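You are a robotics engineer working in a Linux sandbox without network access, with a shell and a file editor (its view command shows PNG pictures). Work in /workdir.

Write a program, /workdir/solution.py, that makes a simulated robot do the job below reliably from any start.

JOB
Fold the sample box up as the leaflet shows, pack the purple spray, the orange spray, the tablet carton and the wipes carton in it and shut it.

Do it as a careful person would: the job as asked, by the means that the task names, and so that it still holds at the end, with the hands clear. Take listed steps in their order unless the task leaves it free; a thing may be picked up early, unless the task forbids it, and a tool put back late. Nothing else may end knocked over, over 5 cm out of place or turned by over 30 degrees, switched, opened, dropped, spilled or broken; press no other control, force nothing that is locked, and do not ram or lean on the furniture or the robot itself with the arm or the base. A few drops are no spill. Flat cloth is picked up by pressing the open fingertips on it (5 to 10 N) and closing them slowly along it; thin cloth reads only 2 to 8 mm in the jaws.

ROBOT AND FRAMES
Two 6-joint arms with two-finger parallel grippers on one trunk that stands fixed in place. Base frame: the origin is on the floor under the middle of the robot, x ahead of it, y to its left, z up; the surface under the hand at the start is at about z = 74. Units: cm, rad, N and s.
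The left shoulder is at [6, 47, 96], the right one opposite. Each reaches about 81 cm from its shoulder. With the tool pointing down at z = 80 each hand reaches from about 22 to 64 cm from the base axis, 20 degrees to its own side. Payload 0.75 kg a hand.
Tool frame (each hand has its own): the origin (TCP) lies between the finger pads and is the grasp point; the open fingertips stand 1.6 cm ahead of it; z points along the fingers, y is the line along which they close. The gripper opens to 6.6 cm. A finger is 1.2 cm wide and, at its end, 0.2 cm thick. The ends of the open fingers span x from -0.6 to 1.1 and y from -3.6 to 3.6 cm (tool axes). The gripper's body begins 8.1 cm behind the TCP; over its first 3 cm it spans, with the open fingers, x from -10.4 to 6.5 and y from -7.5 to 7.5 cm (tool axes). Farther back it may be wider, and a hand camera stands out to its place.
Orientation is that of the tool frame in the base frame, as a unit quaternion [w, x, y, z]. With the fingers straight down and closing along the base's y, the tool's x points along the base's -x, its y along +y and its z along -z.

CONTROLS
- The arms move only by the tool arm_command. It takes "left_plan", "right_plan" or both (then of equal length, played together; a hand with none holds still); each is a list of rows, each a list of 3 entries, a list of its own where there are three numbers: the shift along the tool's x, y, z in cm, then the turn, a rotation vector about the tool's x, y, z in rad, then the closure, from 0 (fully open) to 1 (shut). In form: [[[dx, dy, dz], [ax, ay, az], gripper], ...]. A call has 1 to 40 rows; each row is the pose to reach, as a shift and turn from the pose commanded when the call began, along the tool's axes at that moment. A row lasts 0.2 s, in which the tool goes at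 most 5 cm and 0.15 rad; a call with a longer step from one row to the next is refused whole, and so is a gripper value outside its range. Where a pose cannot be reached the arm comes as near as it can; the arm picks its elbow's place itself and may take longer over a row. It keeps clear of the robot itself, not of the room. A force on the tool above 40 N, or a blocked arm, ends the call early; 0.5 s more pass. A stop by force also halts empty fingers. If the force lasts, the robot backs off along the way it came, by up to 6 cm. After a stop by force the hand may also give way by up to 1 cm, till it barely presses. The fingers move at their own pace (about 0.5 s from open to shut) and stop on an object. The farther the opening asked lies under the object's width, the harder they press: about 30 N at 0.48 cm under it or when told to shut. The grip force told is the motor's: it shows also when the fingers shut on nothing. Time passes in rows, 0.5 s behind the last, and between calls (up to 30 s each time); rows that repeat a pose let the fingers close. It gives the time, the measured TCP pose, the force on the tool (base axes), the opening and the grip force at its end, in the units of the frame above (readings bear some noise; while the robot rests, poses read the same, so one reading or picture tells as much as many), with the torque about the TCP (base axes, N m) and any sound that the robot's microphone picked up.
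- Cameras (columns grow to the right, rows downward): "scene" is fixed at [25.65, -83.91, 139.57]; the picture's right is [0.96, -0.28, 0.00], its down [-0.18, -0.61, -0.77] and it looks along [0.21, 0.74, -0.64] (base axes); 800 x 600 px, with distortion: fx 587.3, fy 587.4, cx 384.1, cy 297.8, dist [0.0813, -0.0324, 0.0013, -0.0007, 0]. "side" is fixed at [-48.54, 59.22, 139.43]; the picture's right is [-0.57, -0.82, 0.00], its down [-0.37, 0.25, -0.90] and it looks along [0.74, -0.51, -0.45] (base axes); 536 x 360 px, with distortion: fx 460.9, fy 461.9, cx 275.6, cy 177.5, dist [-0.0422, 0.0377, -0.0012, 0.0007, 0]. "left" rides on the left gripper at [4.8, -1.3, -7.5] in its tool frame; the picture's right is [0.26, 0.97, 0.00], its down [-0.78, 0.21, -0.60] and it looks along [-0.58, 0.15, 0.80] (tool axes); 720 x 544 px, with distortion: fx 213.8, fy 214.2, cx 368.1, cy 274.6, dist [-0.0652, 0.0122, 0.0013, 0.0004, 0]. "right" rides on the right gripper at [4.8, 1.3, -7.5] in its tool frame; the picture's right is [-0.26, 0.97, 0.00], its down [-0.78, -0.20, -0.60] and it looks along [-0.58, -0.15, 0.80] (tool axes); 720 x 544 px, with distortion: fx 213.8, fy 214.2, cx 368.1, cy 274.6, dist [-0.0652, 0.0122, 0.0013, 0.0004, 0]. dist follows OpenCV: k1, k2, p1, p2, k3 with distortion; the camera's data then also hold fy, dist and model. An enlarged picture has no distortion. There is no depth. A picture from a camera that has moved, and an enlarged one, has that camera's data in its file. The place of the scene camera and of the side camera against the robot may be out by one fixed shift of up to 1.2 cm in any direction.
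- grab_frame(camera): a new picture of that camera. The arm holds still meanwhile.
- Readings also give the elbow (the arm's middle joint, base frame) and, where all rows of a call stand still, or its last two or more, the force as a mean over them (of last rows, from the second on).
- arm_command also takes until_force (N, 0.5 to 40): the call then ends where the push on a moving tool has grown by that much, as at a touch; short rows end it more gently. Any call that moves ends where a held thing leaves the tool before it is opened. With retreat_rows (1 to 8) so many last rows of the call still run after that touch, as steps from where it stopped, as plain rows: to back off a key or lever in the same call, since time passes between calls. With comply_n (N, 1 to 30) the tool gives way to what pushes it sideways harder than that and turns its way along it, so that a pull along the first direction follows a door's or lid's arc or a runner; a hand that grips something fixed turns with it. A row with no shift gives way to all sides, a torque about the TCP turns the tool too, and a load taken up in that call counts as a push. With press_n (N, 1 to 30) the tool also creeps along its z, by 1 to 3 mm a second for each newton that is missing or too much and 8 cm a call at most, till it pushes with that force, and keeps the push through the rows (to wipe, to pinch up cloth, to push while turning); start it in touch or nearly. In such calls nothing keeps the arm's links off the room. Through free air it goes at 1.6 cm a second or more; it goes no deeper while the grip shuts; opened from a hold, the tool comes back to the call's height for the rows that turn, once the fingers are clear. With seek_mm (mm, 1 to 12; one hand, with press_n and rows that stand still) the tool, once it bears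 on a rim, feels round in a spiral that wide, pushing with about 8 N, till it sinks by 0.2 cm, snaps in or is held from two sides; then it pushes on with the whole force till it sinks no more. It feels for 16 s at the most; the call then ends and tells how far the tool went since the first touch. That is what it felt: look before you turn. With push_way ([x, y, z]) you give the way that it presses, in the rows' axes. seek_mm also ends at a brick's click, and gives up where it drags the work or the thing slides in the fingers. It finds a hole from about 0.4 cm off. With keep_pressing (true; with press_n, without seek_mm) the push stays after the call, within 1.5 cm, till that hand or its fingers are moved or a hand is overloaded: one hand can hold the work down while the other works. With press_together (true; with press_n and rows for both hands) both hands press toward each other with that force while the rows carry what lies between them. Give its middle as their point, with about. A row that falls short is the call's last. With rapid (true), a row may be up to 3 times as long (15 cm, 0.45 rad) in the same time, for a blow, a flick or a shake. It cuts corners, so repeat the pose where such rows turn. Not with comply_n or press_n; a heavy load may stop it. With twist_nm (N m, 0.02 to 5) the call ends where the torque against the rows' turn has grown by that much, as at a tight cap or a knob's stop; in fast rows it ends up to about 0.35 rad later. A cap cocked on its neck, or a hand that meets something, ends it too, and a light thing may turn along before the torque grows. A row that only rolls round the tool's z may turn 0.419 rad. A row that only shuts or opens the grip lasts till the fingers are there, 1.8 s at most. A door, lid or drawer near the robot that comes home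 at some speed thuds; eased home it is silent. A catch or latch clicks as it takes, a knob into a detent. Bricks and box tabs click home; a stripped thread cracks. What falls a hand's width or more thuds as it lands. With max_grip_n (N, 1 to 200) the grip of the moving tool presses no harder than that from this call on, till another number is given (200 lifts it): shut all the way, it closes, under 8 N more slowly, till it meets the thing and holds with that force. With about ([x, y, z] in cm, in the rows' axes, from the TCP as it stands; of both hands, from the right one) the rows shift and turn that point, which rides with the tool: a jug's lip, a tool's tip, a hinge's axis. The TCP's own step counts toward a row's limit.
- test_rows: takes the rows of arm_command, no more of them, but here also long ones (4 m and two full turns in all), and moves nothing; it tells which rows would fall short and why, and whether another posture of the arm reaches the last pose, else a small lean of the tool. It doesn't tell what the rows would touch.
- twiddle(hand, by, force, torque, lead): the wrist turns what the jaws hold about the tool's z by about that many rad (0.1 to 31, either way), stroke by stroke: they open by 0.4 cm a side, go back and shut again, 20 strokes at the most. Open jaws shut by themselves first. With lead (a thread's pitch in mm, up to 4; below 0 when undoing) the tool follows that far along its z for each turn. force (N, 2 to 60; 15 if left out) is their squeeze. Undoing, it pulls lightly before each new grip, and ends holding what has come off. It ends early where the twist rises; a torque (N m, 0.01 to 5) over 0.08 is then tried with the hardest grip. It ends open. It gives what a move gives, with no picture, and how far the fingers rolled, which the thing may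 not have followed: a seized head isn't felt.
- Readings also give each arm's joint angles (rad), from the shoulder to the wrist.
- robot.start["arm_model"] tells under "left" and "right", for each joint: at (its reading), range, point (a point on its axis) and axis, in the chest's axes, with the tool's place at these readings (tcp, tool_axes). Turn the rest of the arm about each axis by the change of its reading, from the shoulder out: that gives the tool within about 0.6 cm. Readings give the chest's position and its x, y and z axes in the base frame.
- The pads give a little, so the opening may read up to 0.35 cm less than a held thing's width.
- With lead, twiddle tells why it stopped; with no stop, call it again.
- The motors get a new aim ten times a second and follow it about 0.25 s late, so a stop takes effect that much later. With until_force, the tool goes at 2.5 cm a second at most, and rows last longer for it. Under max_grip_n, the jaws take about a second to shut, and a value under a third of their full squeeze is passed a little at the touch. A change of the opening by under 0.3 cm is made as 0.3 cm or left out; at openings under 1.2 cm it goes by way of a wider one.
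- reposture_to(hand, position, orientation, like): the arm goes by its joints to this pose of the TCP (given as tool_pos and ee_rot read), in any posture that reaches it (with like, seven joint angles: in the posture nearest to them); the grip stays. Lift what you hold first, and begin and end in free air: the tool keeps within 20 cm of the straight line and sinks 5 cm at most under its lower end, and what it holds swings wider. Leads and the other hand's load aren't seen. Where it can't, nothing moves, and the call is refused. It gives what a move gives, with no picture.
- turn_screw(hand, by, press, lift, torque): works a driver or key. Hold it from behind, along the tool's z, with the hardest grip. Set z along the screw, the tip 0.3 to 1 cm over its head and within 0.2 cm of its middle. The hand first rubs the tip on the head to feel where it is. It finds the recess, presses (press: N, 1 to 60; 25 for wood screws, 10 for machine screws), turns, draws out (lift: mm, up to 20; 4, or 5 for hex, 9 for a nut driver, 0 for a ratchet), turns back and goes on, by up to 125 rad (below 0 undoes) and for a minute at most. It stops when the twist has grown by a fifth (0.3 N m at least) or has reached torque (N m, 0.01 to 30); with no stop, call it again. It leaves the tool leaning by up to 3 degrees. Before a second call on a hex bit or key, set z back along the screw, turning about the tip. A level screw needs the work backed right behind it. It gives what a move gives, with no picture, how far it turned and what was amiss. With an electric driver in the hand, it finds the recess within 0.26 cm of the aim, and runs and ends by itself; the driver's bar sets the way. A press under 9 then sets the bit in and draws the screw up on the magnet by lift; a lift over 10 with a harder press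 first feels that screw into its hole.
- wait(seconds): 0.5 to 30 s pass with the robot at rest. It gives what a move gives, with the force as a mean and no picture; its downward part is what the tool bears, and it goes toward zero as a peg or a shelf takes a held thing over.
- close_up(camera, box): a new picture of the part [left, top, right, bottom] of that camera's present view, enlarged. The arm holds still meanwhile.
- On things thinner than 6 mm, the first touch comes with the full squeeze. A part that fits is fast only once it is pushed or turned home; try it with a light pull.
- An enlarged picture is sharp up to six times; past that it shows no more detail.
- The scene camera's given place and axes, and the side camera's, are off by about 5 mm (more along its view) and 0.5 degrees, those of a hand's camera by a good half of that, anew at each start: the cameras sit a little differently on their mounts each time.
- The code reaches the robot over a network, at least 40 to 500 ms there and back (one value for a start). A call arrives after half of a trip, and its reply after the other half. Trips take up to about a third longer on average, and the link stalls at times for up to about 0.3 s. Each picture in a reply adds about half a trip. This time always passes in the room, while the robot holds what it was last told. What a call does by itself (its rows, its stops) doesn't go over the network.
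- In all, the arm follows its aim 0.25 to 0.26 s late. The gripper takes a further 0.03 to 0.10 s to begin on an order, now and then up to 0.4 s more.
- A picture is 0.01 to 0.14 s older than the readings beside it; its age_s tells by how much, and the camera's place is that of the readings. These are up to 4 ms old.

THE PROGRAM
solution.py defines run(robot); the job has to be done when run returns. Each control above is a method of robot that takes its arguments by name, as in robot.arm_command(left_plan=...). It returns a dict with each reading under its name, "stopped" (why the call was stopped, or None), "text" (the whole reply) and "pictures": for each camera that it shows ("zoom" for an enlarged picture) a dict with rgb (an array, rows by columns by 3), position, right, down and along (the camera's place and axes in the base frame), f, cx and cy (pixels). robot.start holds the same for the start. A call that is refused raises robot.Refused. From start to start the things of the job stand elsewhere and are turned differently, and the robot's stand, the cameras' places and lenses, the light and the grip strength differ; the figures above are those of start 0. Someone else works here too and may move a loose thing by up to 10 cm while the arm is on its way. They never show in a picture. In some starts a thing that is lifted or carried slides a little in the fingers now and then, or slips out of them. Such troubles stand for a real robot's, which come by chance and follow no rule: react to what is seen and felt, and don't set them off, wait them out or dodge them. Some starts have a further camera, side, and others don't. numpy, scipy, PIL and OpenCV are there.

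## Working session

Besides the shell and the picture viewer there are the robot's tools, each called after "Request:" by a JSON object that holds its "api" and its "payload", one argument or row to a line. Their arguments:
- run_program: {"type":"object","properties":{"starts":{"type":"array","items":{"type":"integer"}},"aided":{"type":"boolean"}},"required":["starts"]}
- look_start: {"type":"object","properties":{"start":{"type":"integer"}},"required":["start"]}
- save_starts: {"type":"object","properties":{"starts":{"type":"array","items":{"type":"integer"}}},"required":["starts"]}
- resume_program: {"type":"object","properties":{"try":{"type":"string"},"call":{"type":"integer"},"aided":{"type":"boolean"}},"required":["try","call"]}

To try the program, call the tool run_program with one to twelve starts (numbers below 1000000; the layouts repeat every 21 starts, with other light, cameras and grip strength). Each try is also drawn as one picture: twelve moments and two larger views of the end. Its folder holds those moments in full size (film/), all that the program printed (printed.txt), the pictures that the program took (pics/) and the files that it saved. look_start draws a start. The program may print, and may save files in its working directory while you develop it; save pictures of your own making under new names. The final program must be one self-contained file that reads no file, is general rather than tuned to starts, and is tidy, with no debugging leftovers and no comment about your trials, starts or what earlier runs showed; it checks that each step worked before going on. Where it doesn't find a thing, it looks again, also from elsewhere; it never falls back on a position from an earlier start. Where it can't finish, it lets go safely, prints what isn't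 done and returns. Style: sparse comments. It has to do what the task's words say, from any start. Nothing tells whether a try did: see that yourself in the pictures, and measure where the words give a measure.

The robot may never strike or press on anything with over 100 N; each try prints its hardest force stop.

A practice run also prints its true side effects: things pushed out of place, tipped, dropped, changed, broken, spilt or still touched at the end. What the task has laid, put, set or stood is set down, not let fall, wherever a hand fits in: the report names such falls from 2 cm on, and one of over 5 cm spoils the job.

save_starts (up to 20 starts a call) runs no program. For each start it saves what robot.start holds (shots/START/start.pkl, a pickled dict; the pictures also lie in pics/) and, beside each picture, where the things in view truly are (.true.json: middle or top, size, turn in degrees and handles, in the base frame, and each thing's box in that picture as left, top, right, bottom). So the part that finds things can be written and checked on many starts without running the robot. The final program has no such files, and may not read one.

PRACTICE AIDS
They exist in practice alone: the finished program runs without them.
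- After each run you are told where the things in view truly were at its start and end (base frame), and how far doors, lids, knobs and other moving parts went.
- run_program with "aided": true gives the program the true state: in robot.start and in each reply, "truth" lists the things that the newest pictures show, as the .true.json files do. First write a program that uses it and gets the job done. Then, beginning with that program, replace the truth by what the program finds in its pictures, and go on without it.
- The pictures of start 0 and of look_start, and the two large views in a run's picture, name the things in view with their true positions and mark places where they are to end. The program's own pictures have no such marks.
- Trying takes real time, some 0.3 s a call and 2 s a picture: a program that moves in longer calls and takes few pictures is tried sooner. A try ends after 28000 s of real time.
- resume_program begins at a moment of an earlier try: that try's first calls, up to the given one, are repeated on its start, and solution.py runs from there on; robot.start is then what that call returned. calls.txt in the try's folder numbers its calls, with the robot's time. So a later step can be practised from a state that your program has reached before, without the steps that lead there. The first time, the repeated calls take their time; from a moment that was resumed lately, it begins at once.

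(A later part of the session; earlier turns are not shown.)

Request:
{"api": "run_program", "payload": {
  "starts": [129,130,134,135,141,142,143,146,149,195],
  "aided": true
}}

```text
start 129: the program ran to its end; ended at 1523 s after 1423 calls; force stops 2, the hardest at 40 N; side effects: none; picture: runs/127_start129/film.png
truly, at the start (base frame, cm): sample box middle [44.8, -18.3, 74.1], turned -178.0 degrees; purple spray middle [40.4, 10.7, 76.1], turned 85.0 degrees; sample box inside top [44.8, -18.4, 74.3], turned -178.0 degrees; orange spray middle [41.0, 17.0, 76.1], turned 85.0 degrees; tablet carton middle [56.7, 2.7, 75.1], turned 110.0 degrees; wipes carton middle [61.8, 14.6, 75.0], turned -139.0 degrees; sample box right side middle [32.7, -18.6, 74.1], turned to 0.0 degrees (shut 90.0, open 0.0); sample box right front ear middle [32.4, -7.9, 74.1], turned to -0.0 degrees (shut 90.0, open 0.0); sample box front wall middle [44.5, -7.7, 74.1], turned to -0.0 degrees (shut 90.0, open 0.0); sample box wall top middle [44.4, -4.9, 74.1], turned to -0.0 degrees (shut 90.0, open 0.0); sample box inner wall middle [44.3, -2.3, 74.1], turned to 0.0 degrees (shut 90.0, open 0.0); sample box right back ear middle [33.0, -29.1, 74.1], turned to 0.0 degrees (shut 90.0, open 0.0); bottle rest middle [40.8, 13.8, 74.6], turned 85.0 degrees; sample box back wall middle [45.1, -28.8, 74.1], turned to -0.0 degrees (shut 90.0, open 0.0); sample box left side middle [56.8, -17.9, 74.1], turned to 0.0 degrees (shut 90.0, open 0.0); sample box left front ear middle [56.5, -7.2, 74.1], turned to -0.0 degrees (shut 90.0, open 0.0)
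truly, at the end (base frame, cm): sample box middle [31.6, -3.6, 74.1], turned 179.0 degrees; sample box right back ear middle [24.6, -11.4, 76.6], turned to 89.6 degrees (shut 90.0, open 0.0); sample box back wall middle [31.6, -11.8, 76.6], turned to 89.8 degrees (shut 90.0, open 0.0); sample box left back ear middle [38.5, -11.5, 76.6], turned to 89.6 degrees (shut 90.0, open 0.0); bottle rest middle [41.0, 13.6, 74.6], turned 85.0 degrees; sample box wall top middle [31.7, 4.2, 79.0], turned to 79.6 degrees (shut 90.0, open 0.0); sample box lid middle [31.6, -4.1, 78.7], turned to 92.4 degrees (shut 90.0, open 0.0); sample box right front ear middle [25.0, 4.3, 76.6], turned to 89.6 degrees (shut 90.0, open 0.0); sample box front wall middle [31.7, 4.6, 76.6], turned to 89.5 degrees (shut 90.0, open 0.0); sample box right lid wing middle [22.4, -3.8, 76.8], turned to 88.5 degrees (shut 90.0, open 0.0); sample box inner wall middle [31.7, 3.9, 76.7], turned to 99.5 degrees (shut 90.0, open 0.0); sample box right side middle [22.0, -3.5, 76.6], turned to 89.4 degrees (shut 90.0, open 0.0); sample box left lid wing middle [40.9, -4.0, 76.8], turned to 87.8 degrees (shut 90.0, open 0.0); sample box left side middle [41.3, -3.7, 76.6], turned to 89.4 degrees (shut 90.0, open 0.0)
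truly, parts that move: sample box right side turns from 90 (shut) to 0 (open) degrees: 0 at the start, 0 to 161.3 on the way, 89.4 at the end; sample box right front ear turns from 90 (shut) to 0 (open) degrees: -0 at the start, -78.6 to 170.4 on the way, 89.6 at the end; sample box front wall turns from 90 (shut) to 0 (open) degrees: -0 at the start, -0.2 to 90.6 on the way, 89.5 at the end; sample box wall top turns from 90 (shut) to 0 (open) degrees: -0 at the start, -0.1 to 97.6 on the way, 79.6 at the end; sample box inner wall turns from 90 (shut) to 0 (open) degrees: 0 at the start, 0 to 109.6 on the way, 99.5 at the end; sample box right back ear turns from 90 (shut) to 0 (open) degrees: 0 at the start, -78.5 to 172 on the way, 89.6 at the end; sample box back wall turns from 90 (shut) to 0 (open) degrees: -0 at the start, -0.1 to 90.5 on the way, 89.8 at the end; sample box left side turns from 90 (shut) to 0 (open) degrees: 0 at the start, 0 to 161.2 on the way, 89.4 at the end
the box is folded, packed and shut

start 130: the program ran to its end; ended at 2370 s after 1666 calls; force stops 3, the hardest at 40 N; side effects: none; picture: runs/127_start130/film.png
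truly, at the start (base frame, cm): sample box middle [45.1, -3.2, 74.1], turned 171.0 degrees; purple spray middle [39.0, 26.3, 76.1], turned -76.0 degrees; sample box inside top [45.0, -3.3, 74.3], turned 171.0 degrees; orange spray middle [40.5, 20.1, 76.1], turned -76.0 degrees; tablet carton middle [53.6, 25.3, 75.1], turned 130.0 degrees; wipes carton middle [66.6, 21.8, 75.0], turned -146.0 degrees; bottle rest middle [39.7, 23.2, 74.6], turned -76.0 degrees; sample box right side middle [33.1, -1.4, 74.1], turned to 0.0 degrees (shut 90.0, open 0.0); sample box right back ear middle [31.6, -11.8, 74.1], turned to 0.0 degrees (shut 90.0, open 0.0); sample box inner wall middle [47.4, 12.7, 74.1], turned to 0.0 degrees (shut 90.0, open 0.0); sample box right front ear middle [34.7, 9.3, 74.1], turned to -0.0 degrees (shut 90.0, open 0.0); sample box right lid wing middle [31.0, -22.2, 74.1], turned to 0.0 degrees (shut 90.0, open 0.0); sample box back wall middle [43.5, -13.6, 74.1], turned to -0.0 degrees (shut 90.0, open 0.0); sample box wall top middle [47.0, 10.0, 74.1], turned to -0.0 degrees (shut 90.0, open 0.0); sample box lid middle [42.0, -23.6, 74.1], turned to 0.0 degrees (shut 90.0, open 0.0); sample box front wall middle [46.6, 7.3, 74.1], turned to -0.0 degrees (shut 90.0, open 0.0)
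truly, at the end (base frame, cm): sample box middle [35.7, 3.0, 74.1], turned -180.0 degrees; bottle rest middle [39.6, 23.9, 74.6], turned -77.0 degrees; sample box wall top middle [35.7, 10.8, 79.0], turned to 79.7 degrees (shut 90.0, open 0.0); sample box right front ear middle [28.9, 10.8, 76.6], turned to 89.6 degrees (shut 90.0, open 0.0); sample box front wall middle [35.7, 11.1, 76.6], turned to 89.5 degrees (shut 90.0, open 0.0); sample box inner wall middle [35.7, 10.4, 76.7], turned to 99.3 degrees (shut 90.0, open 0.0); sample box lid flap middle [35.7, 10.0, 76.6], turned to 87.2 degrees (shut 90.0, open 0.0); sample box right back ear middle [28.8, -4.8, 76.6], turned to 92.7 degrees (shut 90.0, open 0.0); sample box back wall middle [35.8, -5.3, 76.6], turned to 88.5 degrees (shut 90.0, open 0.0); sample box right side middle [26.1, 2.9, 76.6], turned to 89.4 degrees (shut 90.0, open 0.0); sample box right lid wing middle [26.5, 2.6, 76.9], turned to 90.4 degrees (shut 90.0, open 0.0); sample box lid middle [35.7, 2.3, 78.8], turned to 92.8 degrees (shut 90.0, open 0.0); folded teal t-shirt middle [52.7, -62.0, 76.9], turned -89.0 degrees; folded teal t-shirt middle [52.2, -61.8, 74.9], turned -91.0 degrees; sample box left lid wing middle [45.0, 2.7, 76.9], turned to 89.2 degrees (shut 90.0, open 0.0); sample box left side middle [45.4, 3.0, 76.6], turned to 89.4 degrees (shut 90.0, open 0.0)
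truly, parts that move: sample box right side turns from 90 (shut) to 0 (open) degrees: 0 at the start, 0 to 160.9 on the way, 89.4 at the end; sample box right back ear turns from 90 (shut) to 0 (open) degrees: 0 at the start, -77.9 to 172 on the way, 92.7 at the end; sample box inner wall turns from 90 (shut) to 0 (open) degrees: 0 at the start, 0 to 110.9 on the way, 99.3 at the end; sample box right front ear turns from 90 (shut) to 0 (open) degrees: -0 at the start, -78 to 165.7 on the way, 89.6 at the end; sample box right lid wing turns from 90 (shut) to 0 (open) degrees: 0 at the start, 0 to 164.1 on the way, 90.4 at the end; sample box back wall turns from 90 (shut) to 0 (open) degrees: -0 at the start, -0.5 to 90.5 on the way, 88.5 at the end; sample box wall top turns from 90 (shut) to 0 (open) degrees: -0 at the start, -0 to 97.6 on the way, 79.7 at the end; sample box lid turns from 90 (shut) to 0 (open) degrees: 0 at the start, -1 to 92.8 on the way, 92.8 at the end
the box is folded, packed and shut

start 134: the program ran to its end; ended at 1726 s after 1445 calls; force stops 1, the hardest at 40 N; side effects: none; picture: runs/127_start134/film.png
truly, at the start (base frame, cm): sample box middle [44.4, -7.2, 74.1], turned 161.0 degrees; purple spray middle [40.3, 26.4, 76.1], turned -87.0 degrees; sample box inside top [44.3, -7.4, 74.3], turned 161.0 degrees; orange spray middle [40.6, 20.0, 76.1], turned -87.0 degrees; tablet carton middle [56.6, 18.7, 75.1], turned -26.0 degrees; wipes carton middle [66.6, 26.8, 75.0], turned -105.0 degrees; bottle rest middle [40.4, 23.1, 74.6], turned -87.0 degrees; sample box right front ear middle [36.4, 6.8, 74.1], turned to -0.0 degrees (shut 90.0, open 0.0); sample box right back ear middle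 [29.6, -13.4, 74.1], turned to 0.0 degrees (shut 90.0, open 0.0); sample box right side middle [32.9, -3.4, 74.1], turned to 0.0 degrees (shut 90.0, open 0.0); sample box inner wall middle [49.5, 7.9, 74.1], turned to -0.0 degrees (shut 90.0, open 0.0); sample box right lid wing middle [27.2, -23.6, 74.1], turned to 0.0 degrees (shut 90.0, open 0.0); sample box wall top middle [48.6, 5.4, 74.1], turned to -0.0 degrees (shut 90.0, open 0.0); sample box back wall middle [41.0, -17.3, 74.1], turned to -0.0 degrees (shut 90.0, open 0.0); sample box front wall middle [47.7, 2.8, 74.1], turned to -0.0 degrees (shut 90.0, open 0.0); sample box lid middle [37.8, -26.8, 74.1], turned to 0.0 degrees (shut 90.0, open 0.0)
truly, at the end (base frame, cm): sample box middle [39.0, 3.1, 74.1], turned 180.0 degrees; bottle rest middle [40.4, 24.0, 74.6], turned -87.0 degrees; sample box right front ear middle [32.3, 11.0, 76.6], turned to 89.6 degrees (shut 90.0, open 0.0); sample box wall top middle [39.0, 11.0, 79.0], turned to 80.4 degrees (shut 90.0, open 0.0); sample box front wall middle [39.0, 11.3, 76.6], turned to 89.5 degrees (shut 90.0, open 0.0); sample box inner wall middle [39.0, 10.6, 76.7], turned to 98.9 degrees (shut 90.0, open 0.0); sample box lid flap middle [39.0, 10.3, 76.7], turned to 88.4 degrees (shut 90.0, open 0.0); sample box right back ear middle [31.9, -4.6, 76.6], turned to 89.6 degrees (shut 90.0, open 0.0); sample box right side middle [29.3, 3.2, 76.6], turned to 89.6 degrees (shut 90.0, open 0.0); sample box right lid wing middle [29.8, 3.0, 77.0], turned to 90.6 degrees (shut 90.0, open 0.0); sample box back wall middle [38.9, -5.0, 76.6], turned to 89.5 degrees (shut 90.0, open 0.0); sample box lid middle [39.0, 2.6, 78.8], turned to 91.5 degrees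 (shut 90.0, open 0.0); folded teal t-shirt middle [52.6, -62.0, 76.9], turned -89.0 degrees; folded teal t-shirt middle [52.2, -61.8, 74.9], turned -91.0 degrees; sample box left lid wing middle [48.2, 2.8, 77.0], turned to 87.7 degrees (shut 90.0, open 0.0); sample box left side middle [48.6, 3.1, 76.6], turned to 89.3 degrees (shut 90.0, open 0.0)
truly, parts that move: sample box right front ear turns from 90 (shut) to 0 (open) degrees: -0 at the start, -76 to 168 on the way, 89.6 at the end; sample box right back ear turns from 90 (shut) to 0 (open) degrees: 0 at the start, -75.9 to 169 on the way, 89.6 at the end; sample box right side turns from 90 (shut) to 0 (open) degrees: 0 at the start, 0 to 160.2 on the way, 89.6 at the end; sample box inner wall turns from 90 (shut) to 0 (open) degrees: -0 at the start, -0 to 109.7 on the way, 98.9 at the end; sample box right lid wing turns from 90 (shut) to 0 (open) degrees: 0 at the start, -0.1 to 163.6 on the way, 90.6 at the end; sample box wall top turns from 90 (shut) to 0 (open) degrees: -0 at the start, -0 to 97.3 on the way, 80.4 at the end; sample box back wall turns from 90 (shut) to 0 (open) degrees: -0 at the start, -0.3 to 90.5 on the way, 89.5 at the end; sample box front wall turns from 90 (shut) to 0 (open) degrees: -0 at the start, -2 to 90.6 on the way, 89.5 at the end
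the box is folded, packed and shut

start 135: the program ran to its end; ended at 1704 s after 1535 calls; force stops 0; side effects: none; picture: runs/127_start135/film.png
truly, at the start (base frame, cm): sample box middle [38.3, -9.0, 74.1], turned 176.0 degrees; purple spray middle [27.6, 26.2, 76.1], turned -92.0 degrees; sample box inside top [38.3, -9.1, 74.3], turned 176.0 degrees; orange spray middle [27.4, 19.8, 76.1], turned -92.0 degrees; tablet carton middle [50.4, 14.0, 75.1], turned 4.0 degrees; wipes carton middle [51.7, 25.1, 75.0], turned 37.0 degrees; sample box front wall middle [39.0, 1.6, 74.1], turned to -0.0 degrees (shut 90.0, open 0.0); sample box right side middle [26.3, -8.1, 74.1], turned to 0.0 degrees (shut 90.0, open 0.0); sample box wall top middle [39.2, 4.3, 74.1], turned to -0.0 degrees (shut 90.0, open 0.0); sample box right front ear middle [27.0, 2.6, 74.1], turned to -0.0 degrees (shut 90.0, open 0.0); sample box inner wall middle [39.4, 7.0, 74.1], turned to 0.0 degrees (shut 90.0, open 0.0); sample box back wall middle [37.6, -19.5, 74.1], turned to -0.0 degrees (shut 90.0, open 0.0); sample box left side middle [50.3, -9.8, 74.1], turned to 0.0 degrees (shut 90.0, open 0.0); sample box right back ear middle [25.6, -18.6, 74.1], turned to 0.0 degrees (shut 90.0, open 0.0); sample box left front ear middle [51.0, 1.0, 74.1], turned to -0.0 degrees (shut 90.0, open 0.0); bottle rest middle [27.4, 22.9, 74.6], turned -92.0 degrees
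truly, at the end (base frame, cm): sample box middle [34.9, 1.6, 74.1], turned 179.0 degrees; purple spray middle [36.2, -4.9, 75.8], turned -93.0 degrees; orange spray middle [37.0, -0.6, 75.8], turned 89.0 degrees; wipes carton middle [38.7, 3.9, 75.3], turned 89.0 degrees; bottle rest middle [27.6, 24.1, 74.6], turned -94.0 degrees; sample box wall top middle [35.0, 9.4, 79.0], turned to 83.7 degrees (shut 90.0, open 0.0); sample box right front ear middle [28.3, 9.5, 76.6], turned to 89.6 degrees (shut 90.0, open 0.0); sample box front wall middle [35.0, 9.8, 76.6], turned to 89.4 degrees (shut 90.0, open 0.0); sample box inner wall middle [35.0, 9.0, 76.7], turned to 95.4 degrees (shut 90.0, open 0.0); sample box lid flap middle [35.0, 8.7, 76.6], turned to 88.1 degrees (shut 90.0, open 0.0); sample box right back ear middle [27.8, -6.2, 76.5], turned to 89.5 degrees (shut 90.0, open 0.0); sample box back wall middle [34.8, -6.6, 76.6], turned to 89.3 degrees (shut 90.0, open 0.0); folded teal t-shirt middle [42.6, -62.0, 76.9], turned -89.0 degrees; folded teal t-shirt middle [42.2, -61.8, 74.9], turned -91.0 degrees; sample box left front ear middle [41.8, 9.3, 76.6], turned to 89.6 degrees (shut 90.0, open 0.0); sample box left back ear middle [41.8, -6.4, 76.6], turned to 89.5 degrees (shut 90.0, open 0.0)
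truly, parts that move: sample box front wall turns from 90 (shut) to 0 (open) degrees: -0 at the start, -1.6 to 90.7 on the way, 89.4 at the end; sample box right side turns from 90 (shut) to 0 (open) degrees: 0 at the start, 0 to 161.1 on the way, 90 at the end; sample box wall top turns from 90 (shut) to 0 (open) degrees: -0 at the start, -0 to 97.6 on the way, 83.7 at the end; sample box right front ear turns from 90 (shut) to 0 (open) degrees: -0 at the start, -78.9 to 170.8 on the way, 89.6 at the end; sample box inner wall turns from 90 (shut) to 0 (open) degrees: 0 at the start, 0 to 109.8 on the way, 95.4 at the end; sample box back wall turns from 90 (shut) to 0 (open) degrees: -0 at the start, -0.2 to 90.5 on the way, 89.3 at the end; sample box left side turns from 90 (shut) to 0 (open) degrees: 0 at the start, 0 to 149.8 on the way, 89.3 at the end; sample box right back ear turns from 90 (shut) to 0 (open) degrees: 0 at the start, -78.9 to 171.2 on the way, 89.5 at the end
the box is folded, packed and shut

start 141: the program ran to its end; ended at 1956 s after 1692 calls; force stops 3, the hardest at 40 N; side effects: none; picture: runs/127_start141/film.png
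truly, at the start (base frame, cm): sample box middle [35.9, -3.9, 74.1], turned 152.0 degrees; purple spray middle [28.4, 19.5, 76.1], turned 67.0 degrees; sample box inside top [35.8, -4.1, 74.3], turned 152.0 degrees; orange spray middle [30.9, 25.3, 76.1], turned 67.0 degrees; tablet carton middle [44.0, 26.9, 75.1], turned -106.0 degrees; wipes carton middle [55.6, 18.9, 75.0], turned 148.0 degrees; sample box right side middle [25.2, 1.7, 74.1], turned to 0.0 degrees (shut 90.0, open 0.0); bottle rest middle [29.7, 22.3, 74.6], turned 67.0 degrees; sample box right back ear middle [20.3, -7.6, 74.1], turned to 0.0 degrees (shut 90.0, open 0.0); sample box back wall middle [30.9, -13.3, 74.1], turned to -0.0 degrees (shut 90.0, open 0.0); sample box right front ear middle [30.2, 11.2, 74.1], turned to -0.0 degrees (shut 90.0, open 0.0); sample box front wall middle [40.8, 5.4, 74.1], turned to -0.0 degrees (shut 90.0, open 0.0); sample box wall top middle [42.1, 7.9, 74.1], turned to -0.0 degrees (shut 90.0, open 0.0); sample box inner wall middle [43.4, 10.2, 74.1], turned to -0.0 degrees (shut 90.0, open 0.0); sample box left side middle [46.5, -9.6, 74.1], turned to 0.0 degrees (shut 90.0, open 0.0); sample box right lid wing middle [16.3, -17.3, 74.1], turned to 0.0 degrees (shut 90.0, open 0.0)
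truly, at the end (base frame, cm): sample box middle [32.4, 2.3, 74.1], turned -178.0 degrees; purple spray middle [31.9, -3.3, 75.9], turned -88.0 degrees; sample box inside top [32.4, 2.1, 74.3], turned -178.0 degrees; orange spray middle [32.5, 0.0, 75.9], turned 88.0 degrees; tablet carton middle [28.5, 4.4, 75.4], turned -88.0 degrees; wipes carton middle [36.1, 4.5, 75.3], turned 91.0 degrees; bottle rest middle [29.9, 23.9, 74.6], turned 65.0 degrees; sample box wall top middle [32.1, 10.1, 79.0], turned to 79.3 degrees (shut 90.0, open 0.0); sample box right front ear middle [25.4, 9.9, 76.6], turned to 89.6 degrees (shut 90.0, open 0.0); sample box front wall middle [32.1, 10.5, 76.6], turned to 89.5 degrees (shut 90.0, open 0.0); sample box inner wall middle [32.2, 9.8, 76.7], turned to 99.7 degrees (shut 90.0, open 0.0); sample box lid flap middle [32.2, 9.4, 76.7], turned to 88.9 degrees (shut 90.0, open 0.0); sample box left front ear middle [38.9, 10.3, 76.6], turned to 89.6 degrees (shut 90.0, open 0.0); sample box right back ear middle [25.6, -5.7, 76.6], turned to 89.6 degrees (shut 90.0, open 0.0); sample box back wall middle [32.6, -5.9, 76.6], turned to 89.8 degrees (shut 90.0, open 0.0); folded teal t-shirt middle [42.6, -62.0, 76.9], turned -89.0 degrees
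truly, parts that move: sample box right side turns from 90 (shut) to 0 (open) degrees: 0 at the start, 0 to 160.7 on the way, 89.3 at the end; sample box right back ear turns from 90 (shut) to 0 (open) degrees: 0 at the start, -77.1 to 171.3 on the way, 89.6 at the end; sample box back wall turns from 90 (shut) to 0 (open) degrees: -0 at the start, -0.5 to 90.5 on the way, 89.8 at the end; sample box right front ear turns from 90 (shut) to 0 (open) degrees: -0 at the start, -77.1 to 172 on the way, 89.6 at the end; sample box front wall turns from 90 (shut) to 0 (open) degrees: -0 at the start, -1.4 to 90.6 on the way, 89.5 at the end; sample box wall top turns from 90 (shut) to 0 (open) degrees: -0 at the start, -0 to 97.6 on the way, 79.3 at the end; sample box inner wall turns from 90 (shut) to 0 (open) degrees: -0 at the start, -0 to 111.1 on the way, 99.7 at the end; sample box left side turns from 90 (shut) to 0 (open) degrees: 0 at the start, 0 to 160.5 on the way, 89.3 at the end
the box is folded, packed and shut

start 142: the program ran to its end; ended at 1905 s after 1412 calls; force stops 2, the hardest at 40 N; side effects: none; picture: runs/127_start142/film.png
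truly, at the start (base frame, cm): sample box middle [41.3, -4.1, 74.2], turned 176.0 degrees; purple spray middle [40.2, 25.5, 76.1], turned -78.0 degrees; sample box inside top [41.3, -4.3, 74.3], turned 176.0 degrees; orange spray middle [41.4, 19.3, 76.1], turned -78.0 degrees; tablet carton middle [54.9, 23.1, 75.1], turned -90.0 degrees; wipes carton middle [62.2, 25.3, 75.0], turned 104.0 degrees; sample box right side middle [29.2, -3.4, 74.2], turned to -0.0 degrees (shut 90.0, open 0.0); sample box right back ear middle [28.6, -13.9, 74.2], turned to 0.0 degrees (shut 90.0, open 0.0); sample box back wall middle [40.6, -14.7, 74.1], turned to -0.0 degrees (shut 90.0, open 0.0); sample box right front ear middle [29.9, 7.3, 74.1], turned to -0.0 degrees (shut 90.0, open 0.0); sample box front wall middle [41.9, 6.4, 74.1], turned to -0.0 degrees (shut 90.0, open 0.0); sample box wall top middle [42.1, 9.2, 74.1], turned to 0.0 degrees (shut 90.0, open 0.0); sample box inner wall middle [42.3, 11.9, 74.1], turned to 0.0 degrees (shut 90.0, open 0.0); sample box left side middle [53.3, -4.9, 74.2], turned to -0.0 degrees (shut 90.0, open 0.0); sample box left back ear middle [52.7, -15.4, 74.2], turned to 0.0 degrees (shut 90.0, open 0.0); sample box right lid wing middle [29.0, -24.3, 74.1], turned to 0.0 degrees (shut 90.0, open 0.0)
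truly, at the end (base frame, cm): sample box middle [35.9, 4.3, 74.1], turned -167.0 degrees; purple spray middle [35.5, -1.4, 75.9], turned 105.0 degrees; sample box inside top [35.9, 4.1, 74.3], turned -167.0 degrees; orange spray middle [34.8, 1.7, 75.8], turned -77.0 degrees; tablet carton middle [31.7, 5.7, 75.4], turned -77.0 degrees; bottle rest middle [40.7, 22.9, 74.6], turned -79.0 degrees; sample box wall top middle [34.2, 12.0, 79.0], turned to 84.7 degrees (shut 90.0, open 0.0); sample box front wall middle [34.1, 12.3, 76.6], turned to 89.4 degrees (shut 90.0, open 0.0); sample box inner wall middle [34.3, 11.6, 76.7], turned to 94.6 degrees (shut 90.0, open 0.0); sample box lid flap middle [34.4, 11.1, 76.6], turned to 85.6 degrees (shut 90.0, open 0.0); sample box right back ear middle [30.8, -4.9, 76.6], turned to 89.4 degrees (shut 90.0, open 0.0); sample box lid middle [36.1, 3.6, 78.8], turned to 93.9 degrees (shut 90.0, open 0.0); sample box right side middle [26.5, 2.2, 76.6], turned to 89.4 degrees (shut 90.0, open 0.0); sample box right lid wing middle [27.0, 1.8, 76.9], turned to 89.9 degrees (shut 90.0, open 0.0); sample box back wall middle [37.7, -3.8, 76.6], turned to 87.4 degrees (shut 90.0, open 0.0); sample box left side middle [45.3, 6.4, 76.6], turned to 89.5 degrees (shut 90.0, open 0.0)
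truly, parts that move: sample box right side turns from 90 (shut) to 0 (open) degrees: -0 at the start, -0 to 161.4 on the way, 89.4 at the end; sample box right back ear turns from 90 (shut) to 0 (open) degrees: 0 at the start, -78.9 to 169.5 on the way, 89.4 at the end; sample box back wall turns from 90 (shut) to 0 (open) degrees: -0 at the start, -1 to 90.5 on the way, 87.4 at the end; sample box right front ear turns from 90 (shut) to 0 (open) degrees: -0 at the start, -78.9 to 170.2 on the way, 89.6 at the end; sample box front wall turns from 90 (shut) to 0 (open) degrees: -0 at the start, -3 to 90.6 on the way, 89.4 at the end; sample box wall top turns from 90 (shut) to 0 (open) degrees: 0 at the start, 0 to 97.4 on the way, 84.7 at the end; sample box inner wall turns from 90 (shut) to 0 (open) degrees: 0 at the start, 0 to 110.1 on the way, 94.6 at the end; sample box left side turns from 90 (shut) to 0 (open) degrees: -0 at the start, -0 to 161.3 on the way, 89.5 at the end
the box is folded, packed and shut

start 143: the program ran to its end; ended at 1657 s after 1607 calls; force stops 1, the hardest at 40 N; side effects: none; picture: runs/127_start143/film.png
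truly, at the start (base frame, cm): sample box middle [39.9, -8.4, 74.1], turned 154.0 degrees; purple spray middle [42.1, 19.0, 76.1], turned -166.0 degrees; sample box inside top [39.8, -8.6, 74.3], turned 154.0 degrees; orange spray middle [35.9, 17.4, 76.1], turned -166.0 degrees; tablet carton middle [52.0, 14.8, 75.1], turned 7.0 degrees; wipes carton middle [63.8, 11.3, 75.0], turned 54.0 degrees; bottle rest middle [39.0, 18.3, 74.6], turned -166.0 degrees; sample box right front ear middle [33.7, 6.5, 74.1], turned to -0.0 degrees (shut 90.0, open 0.0); sample box right side middle [29.0, -3.2, 74.1], turned to 0.0 degrees (shut 90.0, open 0.0); sample box right back ear middle [24.5, -12.7, 74.1], turned to 0.0 degrees (shut 90.0, open 0.0); sample box inner wall middle [46.9, 6.0, 74.1], turned to -0.0 degrees (shut 90.0, open 0.0); sample box back wall middle [35.3, -18.0, 74.1], turned to -0.0 degrees (shut 90.0, open 0.0); sample box wall top middle [45.7, 3.6, 74.1], turned to -0.0 degrees (shut 90.0, open 0.0); sample box front wall middle [44.5, 1.1, 74.1], turned to -0.0 degrees (shut 90.0, open 0.0); sample box right lid wing middle [20.9, -22.5, 74.1], turned to 0.0 degrees (shut 90.0, open 0.0); sample box lid middle [30.9, -27.0, 74.1], turned to -0.0 degrees (shut 90.0, open 0.0)
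truly, at the end (base frame, cm): sample box middle [33.9, 0.1, 74.1], turned 168.0 degrees; purple spray middle [33.1, -5.7, 75.9], turned 77.0 degrees; sample box inside top [33.8, -0.1, 74.3], turned 168.0 degrees; orange spray middle [33.5, -1.7, 75.9], turned -100.0 degrees; tablet carton middle [30.8, 3.5, 75.4], turned 78.0 degrees; wipes carton middle [38.2, 1.6, 75.3], turned -103.0 degrees; bottle rest middle [38.6, 18.6, 74.6], turned -166.0 degrees; sample box right front ear middle [28.9, 9.1, 76.6], turned to 89.6 degrees (shut 90.0, open 0.0); sample box wall top middle [35.5, 7.7, 79.0], turned to 85.3 degrees (shut 90.0, open 0.0); sample box back wall middle [32.1, -8.0, 76.6], turned to 89.0 degrees (shut 90.0, open 0.0); sample box front wall middle [35.6, 8.1, 76.6], turned to 89.4 degrees (shut 90.0, open 0.0); sample box left back ear middle [39.1, -9.0, 76.6], turned to 91.0 degrees (shut 90.0, open 0.0); sample box inner wall middle [35.4, 7.4, 76.6], turned to 93.8 degrees (shut 90.0, open 0.0); sample box lid flap middle [35.4, 7.0, 76.7], turned to 87.7 degrees (shut 90.0, open 0.0); sample box right side middle [24.4, 2.1, 76.6], turned to 89.3 degrees (shut 90.0, open 0.0); sample box right lid wing middle [24.8, 1.7, 76.9], turned to 88.5 degrees (shut 90.0, open 0.0)
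truly, parts that move: sample box right front ear turns from 90 (shut) to 0 (open) degrees: -0 at the start, -78.9 to 172 on the way, 89.6 at the end; sample box right side turns from 90 (shut) to 0 (open) degrees: 0 at the start, 0 to 161.4 on the way, 89.3 at the end; sample box right back ear turns from 90 (shut) to 0 (open) degrees: 0 at the start, -78.9 to 172 on the way, 89.5 at the end; sample box inner wall turns from 90 (shut) to 0 (open) degrees: -0 at the start, -0 to 110.6 on the way, 93.8 at the end; sample box back wall turns from 90 (shut) to 0 (open) degrees: -0 at the start, -0.3 to 90.5 on the way, 89 at the end; sample box wall top turns from 90 (shut) to 0 (open) degrees: -0 at the start, -0 to 97.5 on the way, 85.3 at the end; sample box front wall turns from 90 (shut) to 0 (open) degrees: -0 at the start, -1.4 to 90.7 on the way, 89.4 at the end; sample box right lid wing turns from 90 (shut) to 0 (open) degrees: 0 at the start, 0 to 166.4 on the way, 88.5 at the end
the box is folded, packed and shut

start 146: the program ran to its end; ended at 1641 s after 1551 calls; force stops 1, the hardest at 40 N; side effects: none; picture: runs/127_start146/film.png
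truly, at the start (base frame, cm): sample box middle [48.3, -10.3, 74.1], turned -178.0 degrees; purple spray middle [33.3, 22.0, 76.1], turned -94.0 degrees; sample box inside top [48.3, -10.5, 74.3], turned -178.0 degrees; orange spray middle [32.9, 15.6, 76.1], turned -94.0 degrees; tablet carton middle [46.0, 13.3, 75.1], turned -5.0 degrees; wipes carton middle [54.2, 13.2, 75.0], turned -2.0 degrees; sample box right side middle [36.2, -10.7, 74.1], turned to 0.0 degrees (shut 90.0, open 0.0); sample box right front ear middle [35.9, 0.0, 74.1], turned to -0.0 degrees (shut 90.0, open 0.0); sample box right back ear middle [36.6, -21.2, 74.1], turned to 0.0 degrees (shut 90.0, open 0.0); sample box front wall middle [47.9, 0.3, 74.1], turned to -0.0 degrees (shut 90.0, open 0.0); sample box back wall middle [48.6, -20.9, 74.1], turned to -0.0 degrees (shut 90.0, open 0.0); bottle rest middle [33.0, 18.8, 74.6], turned -94.0 degrees; sample box wall top middle [47.8, 3.0, 74.1], turned to -0.0 degrees (shut 90.0, open 0.0); sample box inner wall middle [47.8, 5.7, 74.1], turned to 0.0 degrees (shut 90.0, open 0.0); sample box right lid wing middle [37.9, -31.6, 74.1], turned to 0.0 degrees (shut 90.0, open 0.0); sample box lid middle [49.0, -30.9, 74.1], turned to 0.0 degrees (shut 90.0, open 0.0)
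truly, at the end (base frame, cm): sample box middle [33.6, -0.9, 74.1], turned 167.0 degrees; bottle rest middle [33.2, 19.4, 74.6], turned -95.0 degrees; sample box back wall middle [31.8, -8.9, 76.6], turned to 88.1 degrees (shut 90.0, open 0.0); sample box right front ear middle [28.8, 8.3, 76.6], turned to 89.6 degrees (shut 90.0, open 0.0); sample box right back ear middle [25.1, -7.0, 76.6], turned to 89.6 degrees (shut 90.0, open 0.0); sample box left back ear middle [38.7, -10.0, 76.6], turned to 89.4 degrees (shut 90.0, open 0.0); sample box wall top middle [35.3, 6.8, 79.0], turned to 79.5 degrees (shut 90.0, open 0.0); sample box front wall middle [35.4, 7.1, 76.6], turned to 89.5 degrees (shut 90.0, open 0.0); sample box inner wall middle [35.3, 6.4, 76.7], turned to 99.5 degrees (shut 90.0, open 0.0); sample box lid flap middle [35.2, 6.0, 76.4], turned to 85.8 degrees (shut 90.0, open 0.0); sample box lid middle [33.5, -1.5, 78.7], turned to 94.1 degrees (shut 90.0, open 0.0); sample box right side middle [24.2, 1.3, 76.6], turned to 89.5 degrees (shut 90.0, open 0.0); sample box right lid wing middle [24.5, 0.8, 76.8], turned to 89.3 degrees (shut 90.0, open 0.0); sample box left lid wing middle [42.5, -3.3, 76.8], turned to 88.5 degrees (shut 90.0, open 0.0); sample box left side middle [43.0, -3.0, 76.6], turned to 89.5 degrees (shut 90.0, open 0.0); folded teal t-shirt middle [47.6, -67.0, 76.9], turned -89.0 degrees
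truly, parts that move: sample box right side turns from 90 (shut) to 0 (open) degrees: 0 at the start, 0 to 161.4 on the way, 89.5 at the end; sample box right front ear turns from 90 (shut) to 0 (open) degrees: -0 at the start, -78.9 to 169.9 on the way, 89.6 at the end; sample box right back ear turns from 90 (shut) to 0 (open) degrees: 0 at the start, -78.9 to 172 on the way, 89.6 at the end; sample box front wall turns from 90 (shut) to 0 (open) degrees: -0 at the start, -0 to 90.6 on the way, 89.5 at the end; sample box back wall turns from 90 (shut) to 0 (open) degrees: -0 at the start, -0.3 to 90.5 on the way, 88.1 at the end; sample box wall top turns from 90 (shut) to 0 (open) degrees: -0 at the start, -0 to 97.8 on the way, 79.5 at the end; sample box inner wall turns from 90 (shut) to 0 (open) degrees: 0 at the start, 0 to 109.8 on the way, 99.5 at the end; sample box right lid wing turns from 90 (shut) to 0 (open) degrees: 0 at the start, 0 to 165.3 on the way, 89.3 at the end
the box is folded, packed and shut

start 149: the program ran to its end; ended at 1553 s after 1459 calls; force stops 0; side effects: none; picture: runs/127_start149/film.png
truly, at the start (base frame, cm): sample box middle [44.7, -5.1, 74.1], turned -178.0 degrees; purple spray middle [37.3, 22.3, 76.1], turned -3.0 degrees; sample box inside top [44.7, -5.3, 74.3], turned -178.0 degrees; orange spray middle [43.7, 21.9, 76.1], turned -3.0 degrees; tablet carton middle [63.2, 12.3, 75.1], turned 94.0 degrees; wipes carton middle [63.1, 21.2, 75.0], turned 13.0 degrees; sample box right side middle [32.7, -5.5, 74.1], turned to 0.0 degrees (shut 90.0, open 0.0); sample box right back ear middle [33.0, -16.0, 74.1], turned to 0.0 degrees (shut 90.0, open 0.0); sample box back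 wall middle [45.0, -15.7, 74.1], turned to -0.0 degrees (shut 90.0, open 0.0); sample box right front ear middle [32.4, 5.3, 74.1], turned to -0.0 degrees (shut 90.0, open 0.0); bottle rest middle [40.5, 22.0, 74.6], turned -3.0 degrees; sample box front wall middle [44.5, 5.4, 74.1], turned to -0.0 degrees (shut 90.0, open 0.0); sample box wall top middle [44.4, 8.2, 74.1], turned to -0.0 degrees (shut 90.0, open 0.0); sample box right lid wing middle [34.3, -26.4, 74.1], turned to 0.0 degrees (shut 90.0, open 0.0); sample box inner wall middle [44.3, 10.9, 74.1], turned to 0.0 degrees (shut 90.0, open 0.0); sample box lid middle [45.3, -25.8, 74.1], turned to 0.0 degrees (shut 90.0, open 0.0)
truly, at the end (base frame, cm): sample box middle [38.1, 4.6, 74.1], turned -175.0 degrees; bottle rest middle [39.9, 22.2, 74.6], turned -3.0 degrees; sample box wall top middle [37.4, 12.4, 79.0], turned to 80.1 degrees (shut 90.0, open 0.0); sample box front wall middle [37.4, 12.7, 76.6], turned to 89.5 degrees (shut 90.0, open 0.0); sample box inner wall middle [37.5, 12.0, 76.7], turned to 99.0 degrees (shut 90.0, open 0.0); sample box left front ear middle [44.2, 13.0, 76.6], turned to 89.6 degrees (shut 90.0, open 0.0); sample box right side middle [28.5, 3.7, 76.6], turned to 89.9 degrees (shut 90.0, open 0.0); sample box right lid wing middle [29.0, 3.5, 76.9], turned to 89.8 degrees (shut 90.0, open 0.0); sample box lid middle [38.2, 4.0, 78.8], turned to 92.0 degrees (shut 90.0, open 0.0); sample box back wall middle [38.8, -3.6, 76.6], turned to 89.2 degrees (shut 90.0, open 0.0); folded teal t-shirt middle [52.6, -62.0, 76.9], turned -89.0 degrees; folded teal t-shirt middle [52.2, -61.8, 74.9], turned -91.0 degrees; sample box left lid wing middle [47.2, 5.1, 76.9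], turned to 93.4 degrees (shut 90.0, open 0.0); sample box left side middle [47.8, 5.4, 76.6], turned to 89.3 degrees (shut 90.0, open 0.0); sample box left back ear middle [45.8, -2.6, 76.6], turned to 89.5 degrees (shut 90.0, open 0.0)
truly, parts that move: sample box right side turns from 90 (shut) to 0 (open) degrees: 0 at the start, 0 to 160.5 on the way, 89.9 at the end; sample box right back ear turns from 90 (shut) to 0 (open) degrees: 0 at the start, -76.2 to 169.9 on the way, 89.5 at the end; sample box back wall turns from 90 (shut) to 0 (open) degrees: -0 at the start, -0.3 to 90.5 on the way, 89.2 at the end; sample box right front ear turns from 90 (shut) to 0 (open) degrees: -0 at the start, -76.3 to 165.7 on the way, 89.6 at the end; sample box front wall turns from 90 (shut) to 0 (open) degrees: -0 at the start, -2.2 to 90.6 on the way, 89.5 at the end; sample box wall top turns from 90 (shut) to 0 (open) degrees: -0 at the start, -0 to 97.5 on the way, 80.1 at the end; sample box right lid wing turns from 90 (shut) to 0 (open) degrees: 0 at the start, -0.1 to 162 on the way, 89.8 at the end; sample box inner wall turns from 90 (shut) to 0 (open) degrees: 0 at the start, 0 to 110.9 on the way, 99 at the end
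the box is folded, packed and shut

start 195: the program ran to its end; ended at 90 s after 63 calls; force stops 0; side effects: none; picture: runs/127_start195/film.png
truly, at the start (base frame, cm): sample box middle [47.9, -7.4, 74.1], turned -165.0 degrees; purple spray middle [39.1, 17.7, 76.1], turned 92.0 degrees; sample box inside top [47.9, -7.5, 74.3], turned -165.0 degrees; orange spray middle [38.9, 24.1, 76.1], turned 92.0 degrees; tablet carton middle [71.8, 23.4, 75.1], turned 26.0 degrees; wipes carton middle [59.1, 24.7, 75.0], turned 72.0 degrees; sample box right front ear middle [33.4, -0.2, 74.1], turned to -0.0 degrees (shut 90.0, open 0.0); bottle rest middle [39.1, 20.9, 74.6], turned 92.0 degrees; sample box right side middle [36.3, -10.6, 74.1], turned to 0.0 degrees (shut 90.0, open 0.0); sample box front wall middle [45.1, 2.8, 74.1], turned to -0.0 degrees (shut 90.0, open 0.0); sample box wall top middle [44.4, 5.5, 74.1], turned to -0.0 degrees (shut 90.0, open 0.0); sample box inner wall middle [43.7, 8.1, 74.1], turned to 0.0 degrees (shut 90.0, open 0.0); sample box right back ear middle [39.1, -20.7, 74.1], turned to 0.0 degrees (shut 90.0, open 0.0); sample box back wall middle [50.7, -17.6, 74.1], turned to -0.0 degrees (shut 90.0, open 0.0); sample box left front ear middle [56.7, 6.2, 74.1], turned to -0.0 degrees (shut 90.0, open 0.0); sample box left side middle [59.5, -4.2, 74.1], turned to 0.0 degrees (shut 90.0, open 0.0)
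truly, at the end (base frame, cm): sample box middle [47.9, -7.4, 74.1], turned -165.0 degrees; purple spray middle [39.1, 17.7, 76.1], turned 92.0 degrees; sample box inside top [47.9, -7.5, 74.3], turned -165.0 degrees; orange spray middle [38.9, 24.1, 76.1], turned 92.0 degrees; tablet carton middle [71.8, 23.4, 75.1], turned 26.0 degrees; wipes carton middle [59.1, 24.7, 75.0], turned 72.0 degrees; sample box right lid wing middle [42.8, -30.5, 74.1], turned to 0.0 degrees (shut 90.0, open 0.0); bottle rest middle [39.1, 20.9, 74.6], turned 92.0 degrees; sample box right back ear middle [39.1, -20.7, 74.1], turned to 0.0 degrees (shut 90.0, open 0.0); sample box right side middle [36.3, -10.6, 74.1], turned to 0.0 degrees (shut 90.0, open 0.0); sample box lid middle [53.3, -27.3, 74.1], turned to 0.0 degrees (shut 90.0, open 0.0); sample box lid flap middle [55.9, -36.5, 74.1], turned to 0.0 degrees (shut 90.0, open 0.0); sample box back wall middle [50.7, -17.6, 74.1], turned to -0.0 degrees (shut 90.0, open 0.0); sample box inner wall middle [43.7, 8.1, 74.1], turned to 0.0 degrees (shut 90.0, open 0.0); folded teal t-shirt middle [52.6, -62.0, 76.9], turned -89.0 degrees; folded teal t-shirt middle [52.2, -61.8, 74.9], turned -91.0 degrees
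truly, parts that move: sample box right front ear turns from 90 (shut) to 0 (open) degrees: -0 at the start, -0 to -0 on the way, -0 at the end; sample box right side turns from 90 (shut) to 0 (open) degrees: 0 at the start, 0 to 0 on the way, 0 at the end; sample box front wall turns from 90 (shut) to 0 (open) degrees: -0 at the start, -0 to -0 on the way, -0 at the end; sample box wall top turns from 90 (shut) to 0 (open) degrees: -0 at the start, -0 to -0 on the way, -0 at the end; sample box inner wall turns from 90 (shut) to 0 (open) degrees: 0 at the start, 0 to 0 on the way, 0 at the end; sample box right back ear turns from 90 (shut) to 0 (open) degrees: 0 at the start, 0 to 0 on the way, 0 at the end; sample box back wall turns from 90 (shut) to 0 (open) degrees: -0 at the start, -0 to -0 on the way, -0 at the end; sample box left front ear turns from 90 (shut) to 0 (open) degrees: -0 at the start, -0 to -0 on the way, -0 at the end
  return _methods._mean(a, axis=axis, dtype=dtype,
  ret = um.true_divide(
the left arm could not be calibrated; not done: finding the box, folding it, packing it, shutting it
```

```bash
cd /workdir; ls runs/127_start195 runs/127_start195/pics | head -60; cat runs/127_start195/log.txt | head -120; cat runs/127_start195/printed.txt | head -30
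```

```text
runs/127_start195:
calls.txt
film
film.png
log.txt
pics
printed.txt
solution.py

runs/127_start195/pics:
000_left.json
000_left.png
000_right.json
000_right.png
000_scene.json
000_scene.png
000_side.json
000_side.png
001_left.json
001_left.png
006_left.json
006_left.png
007_right.json
007_right.png
012_right.json
012_right.png
017_left.json
017_left.png
021_left.json
021_left.png
027_left.json
027_left.png
032_left.json
032_left.png
037_left.json
037_left.png
042_left.json
042_left.png
047_left.json
047_left.png
052_left.json
052_left.png
057_left.json
057_left.png
062_left.json
062_left.png
066_left.json
066_left.png
   0    0 home (47.3,-7.5,15)  | (47.9,-7.4,15) 
   1    0    register 0 0.00
   5    6    register 0 0.00
   6    6    register 790 0.98
  10   13    register 776 0.96
  14   18    register 0 0.00
  18   24    register 0 0.00
  22   30    register 0 0.00
  26   36    register 0 0.00
  30   42    register 0 0.00
  34   47    register 0 0.00
  38   52    register 0 0.00
  42   58    register 0 0.00
  46   64    register 0 0.00
  50   70    register 0 0.00
  54   75    register 0 0.00
  54   75 !! the left arm could not be calibrated; not done: finding the box, folding it, packing it, shutting it
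numpy/_core/fromnumeric.py:3860: RuntimeWarning: Mean of empty slice.
  return _methods._mean(a, axis=axis, dtype=dtype,
numpy/_core/_methods.py:136: RuntimeWarning: invalid value encountered in divide
  ret = um.true_divide(
the left arm could not be calibrated; not done: finding the box, folding it, packing it, shutting it
```

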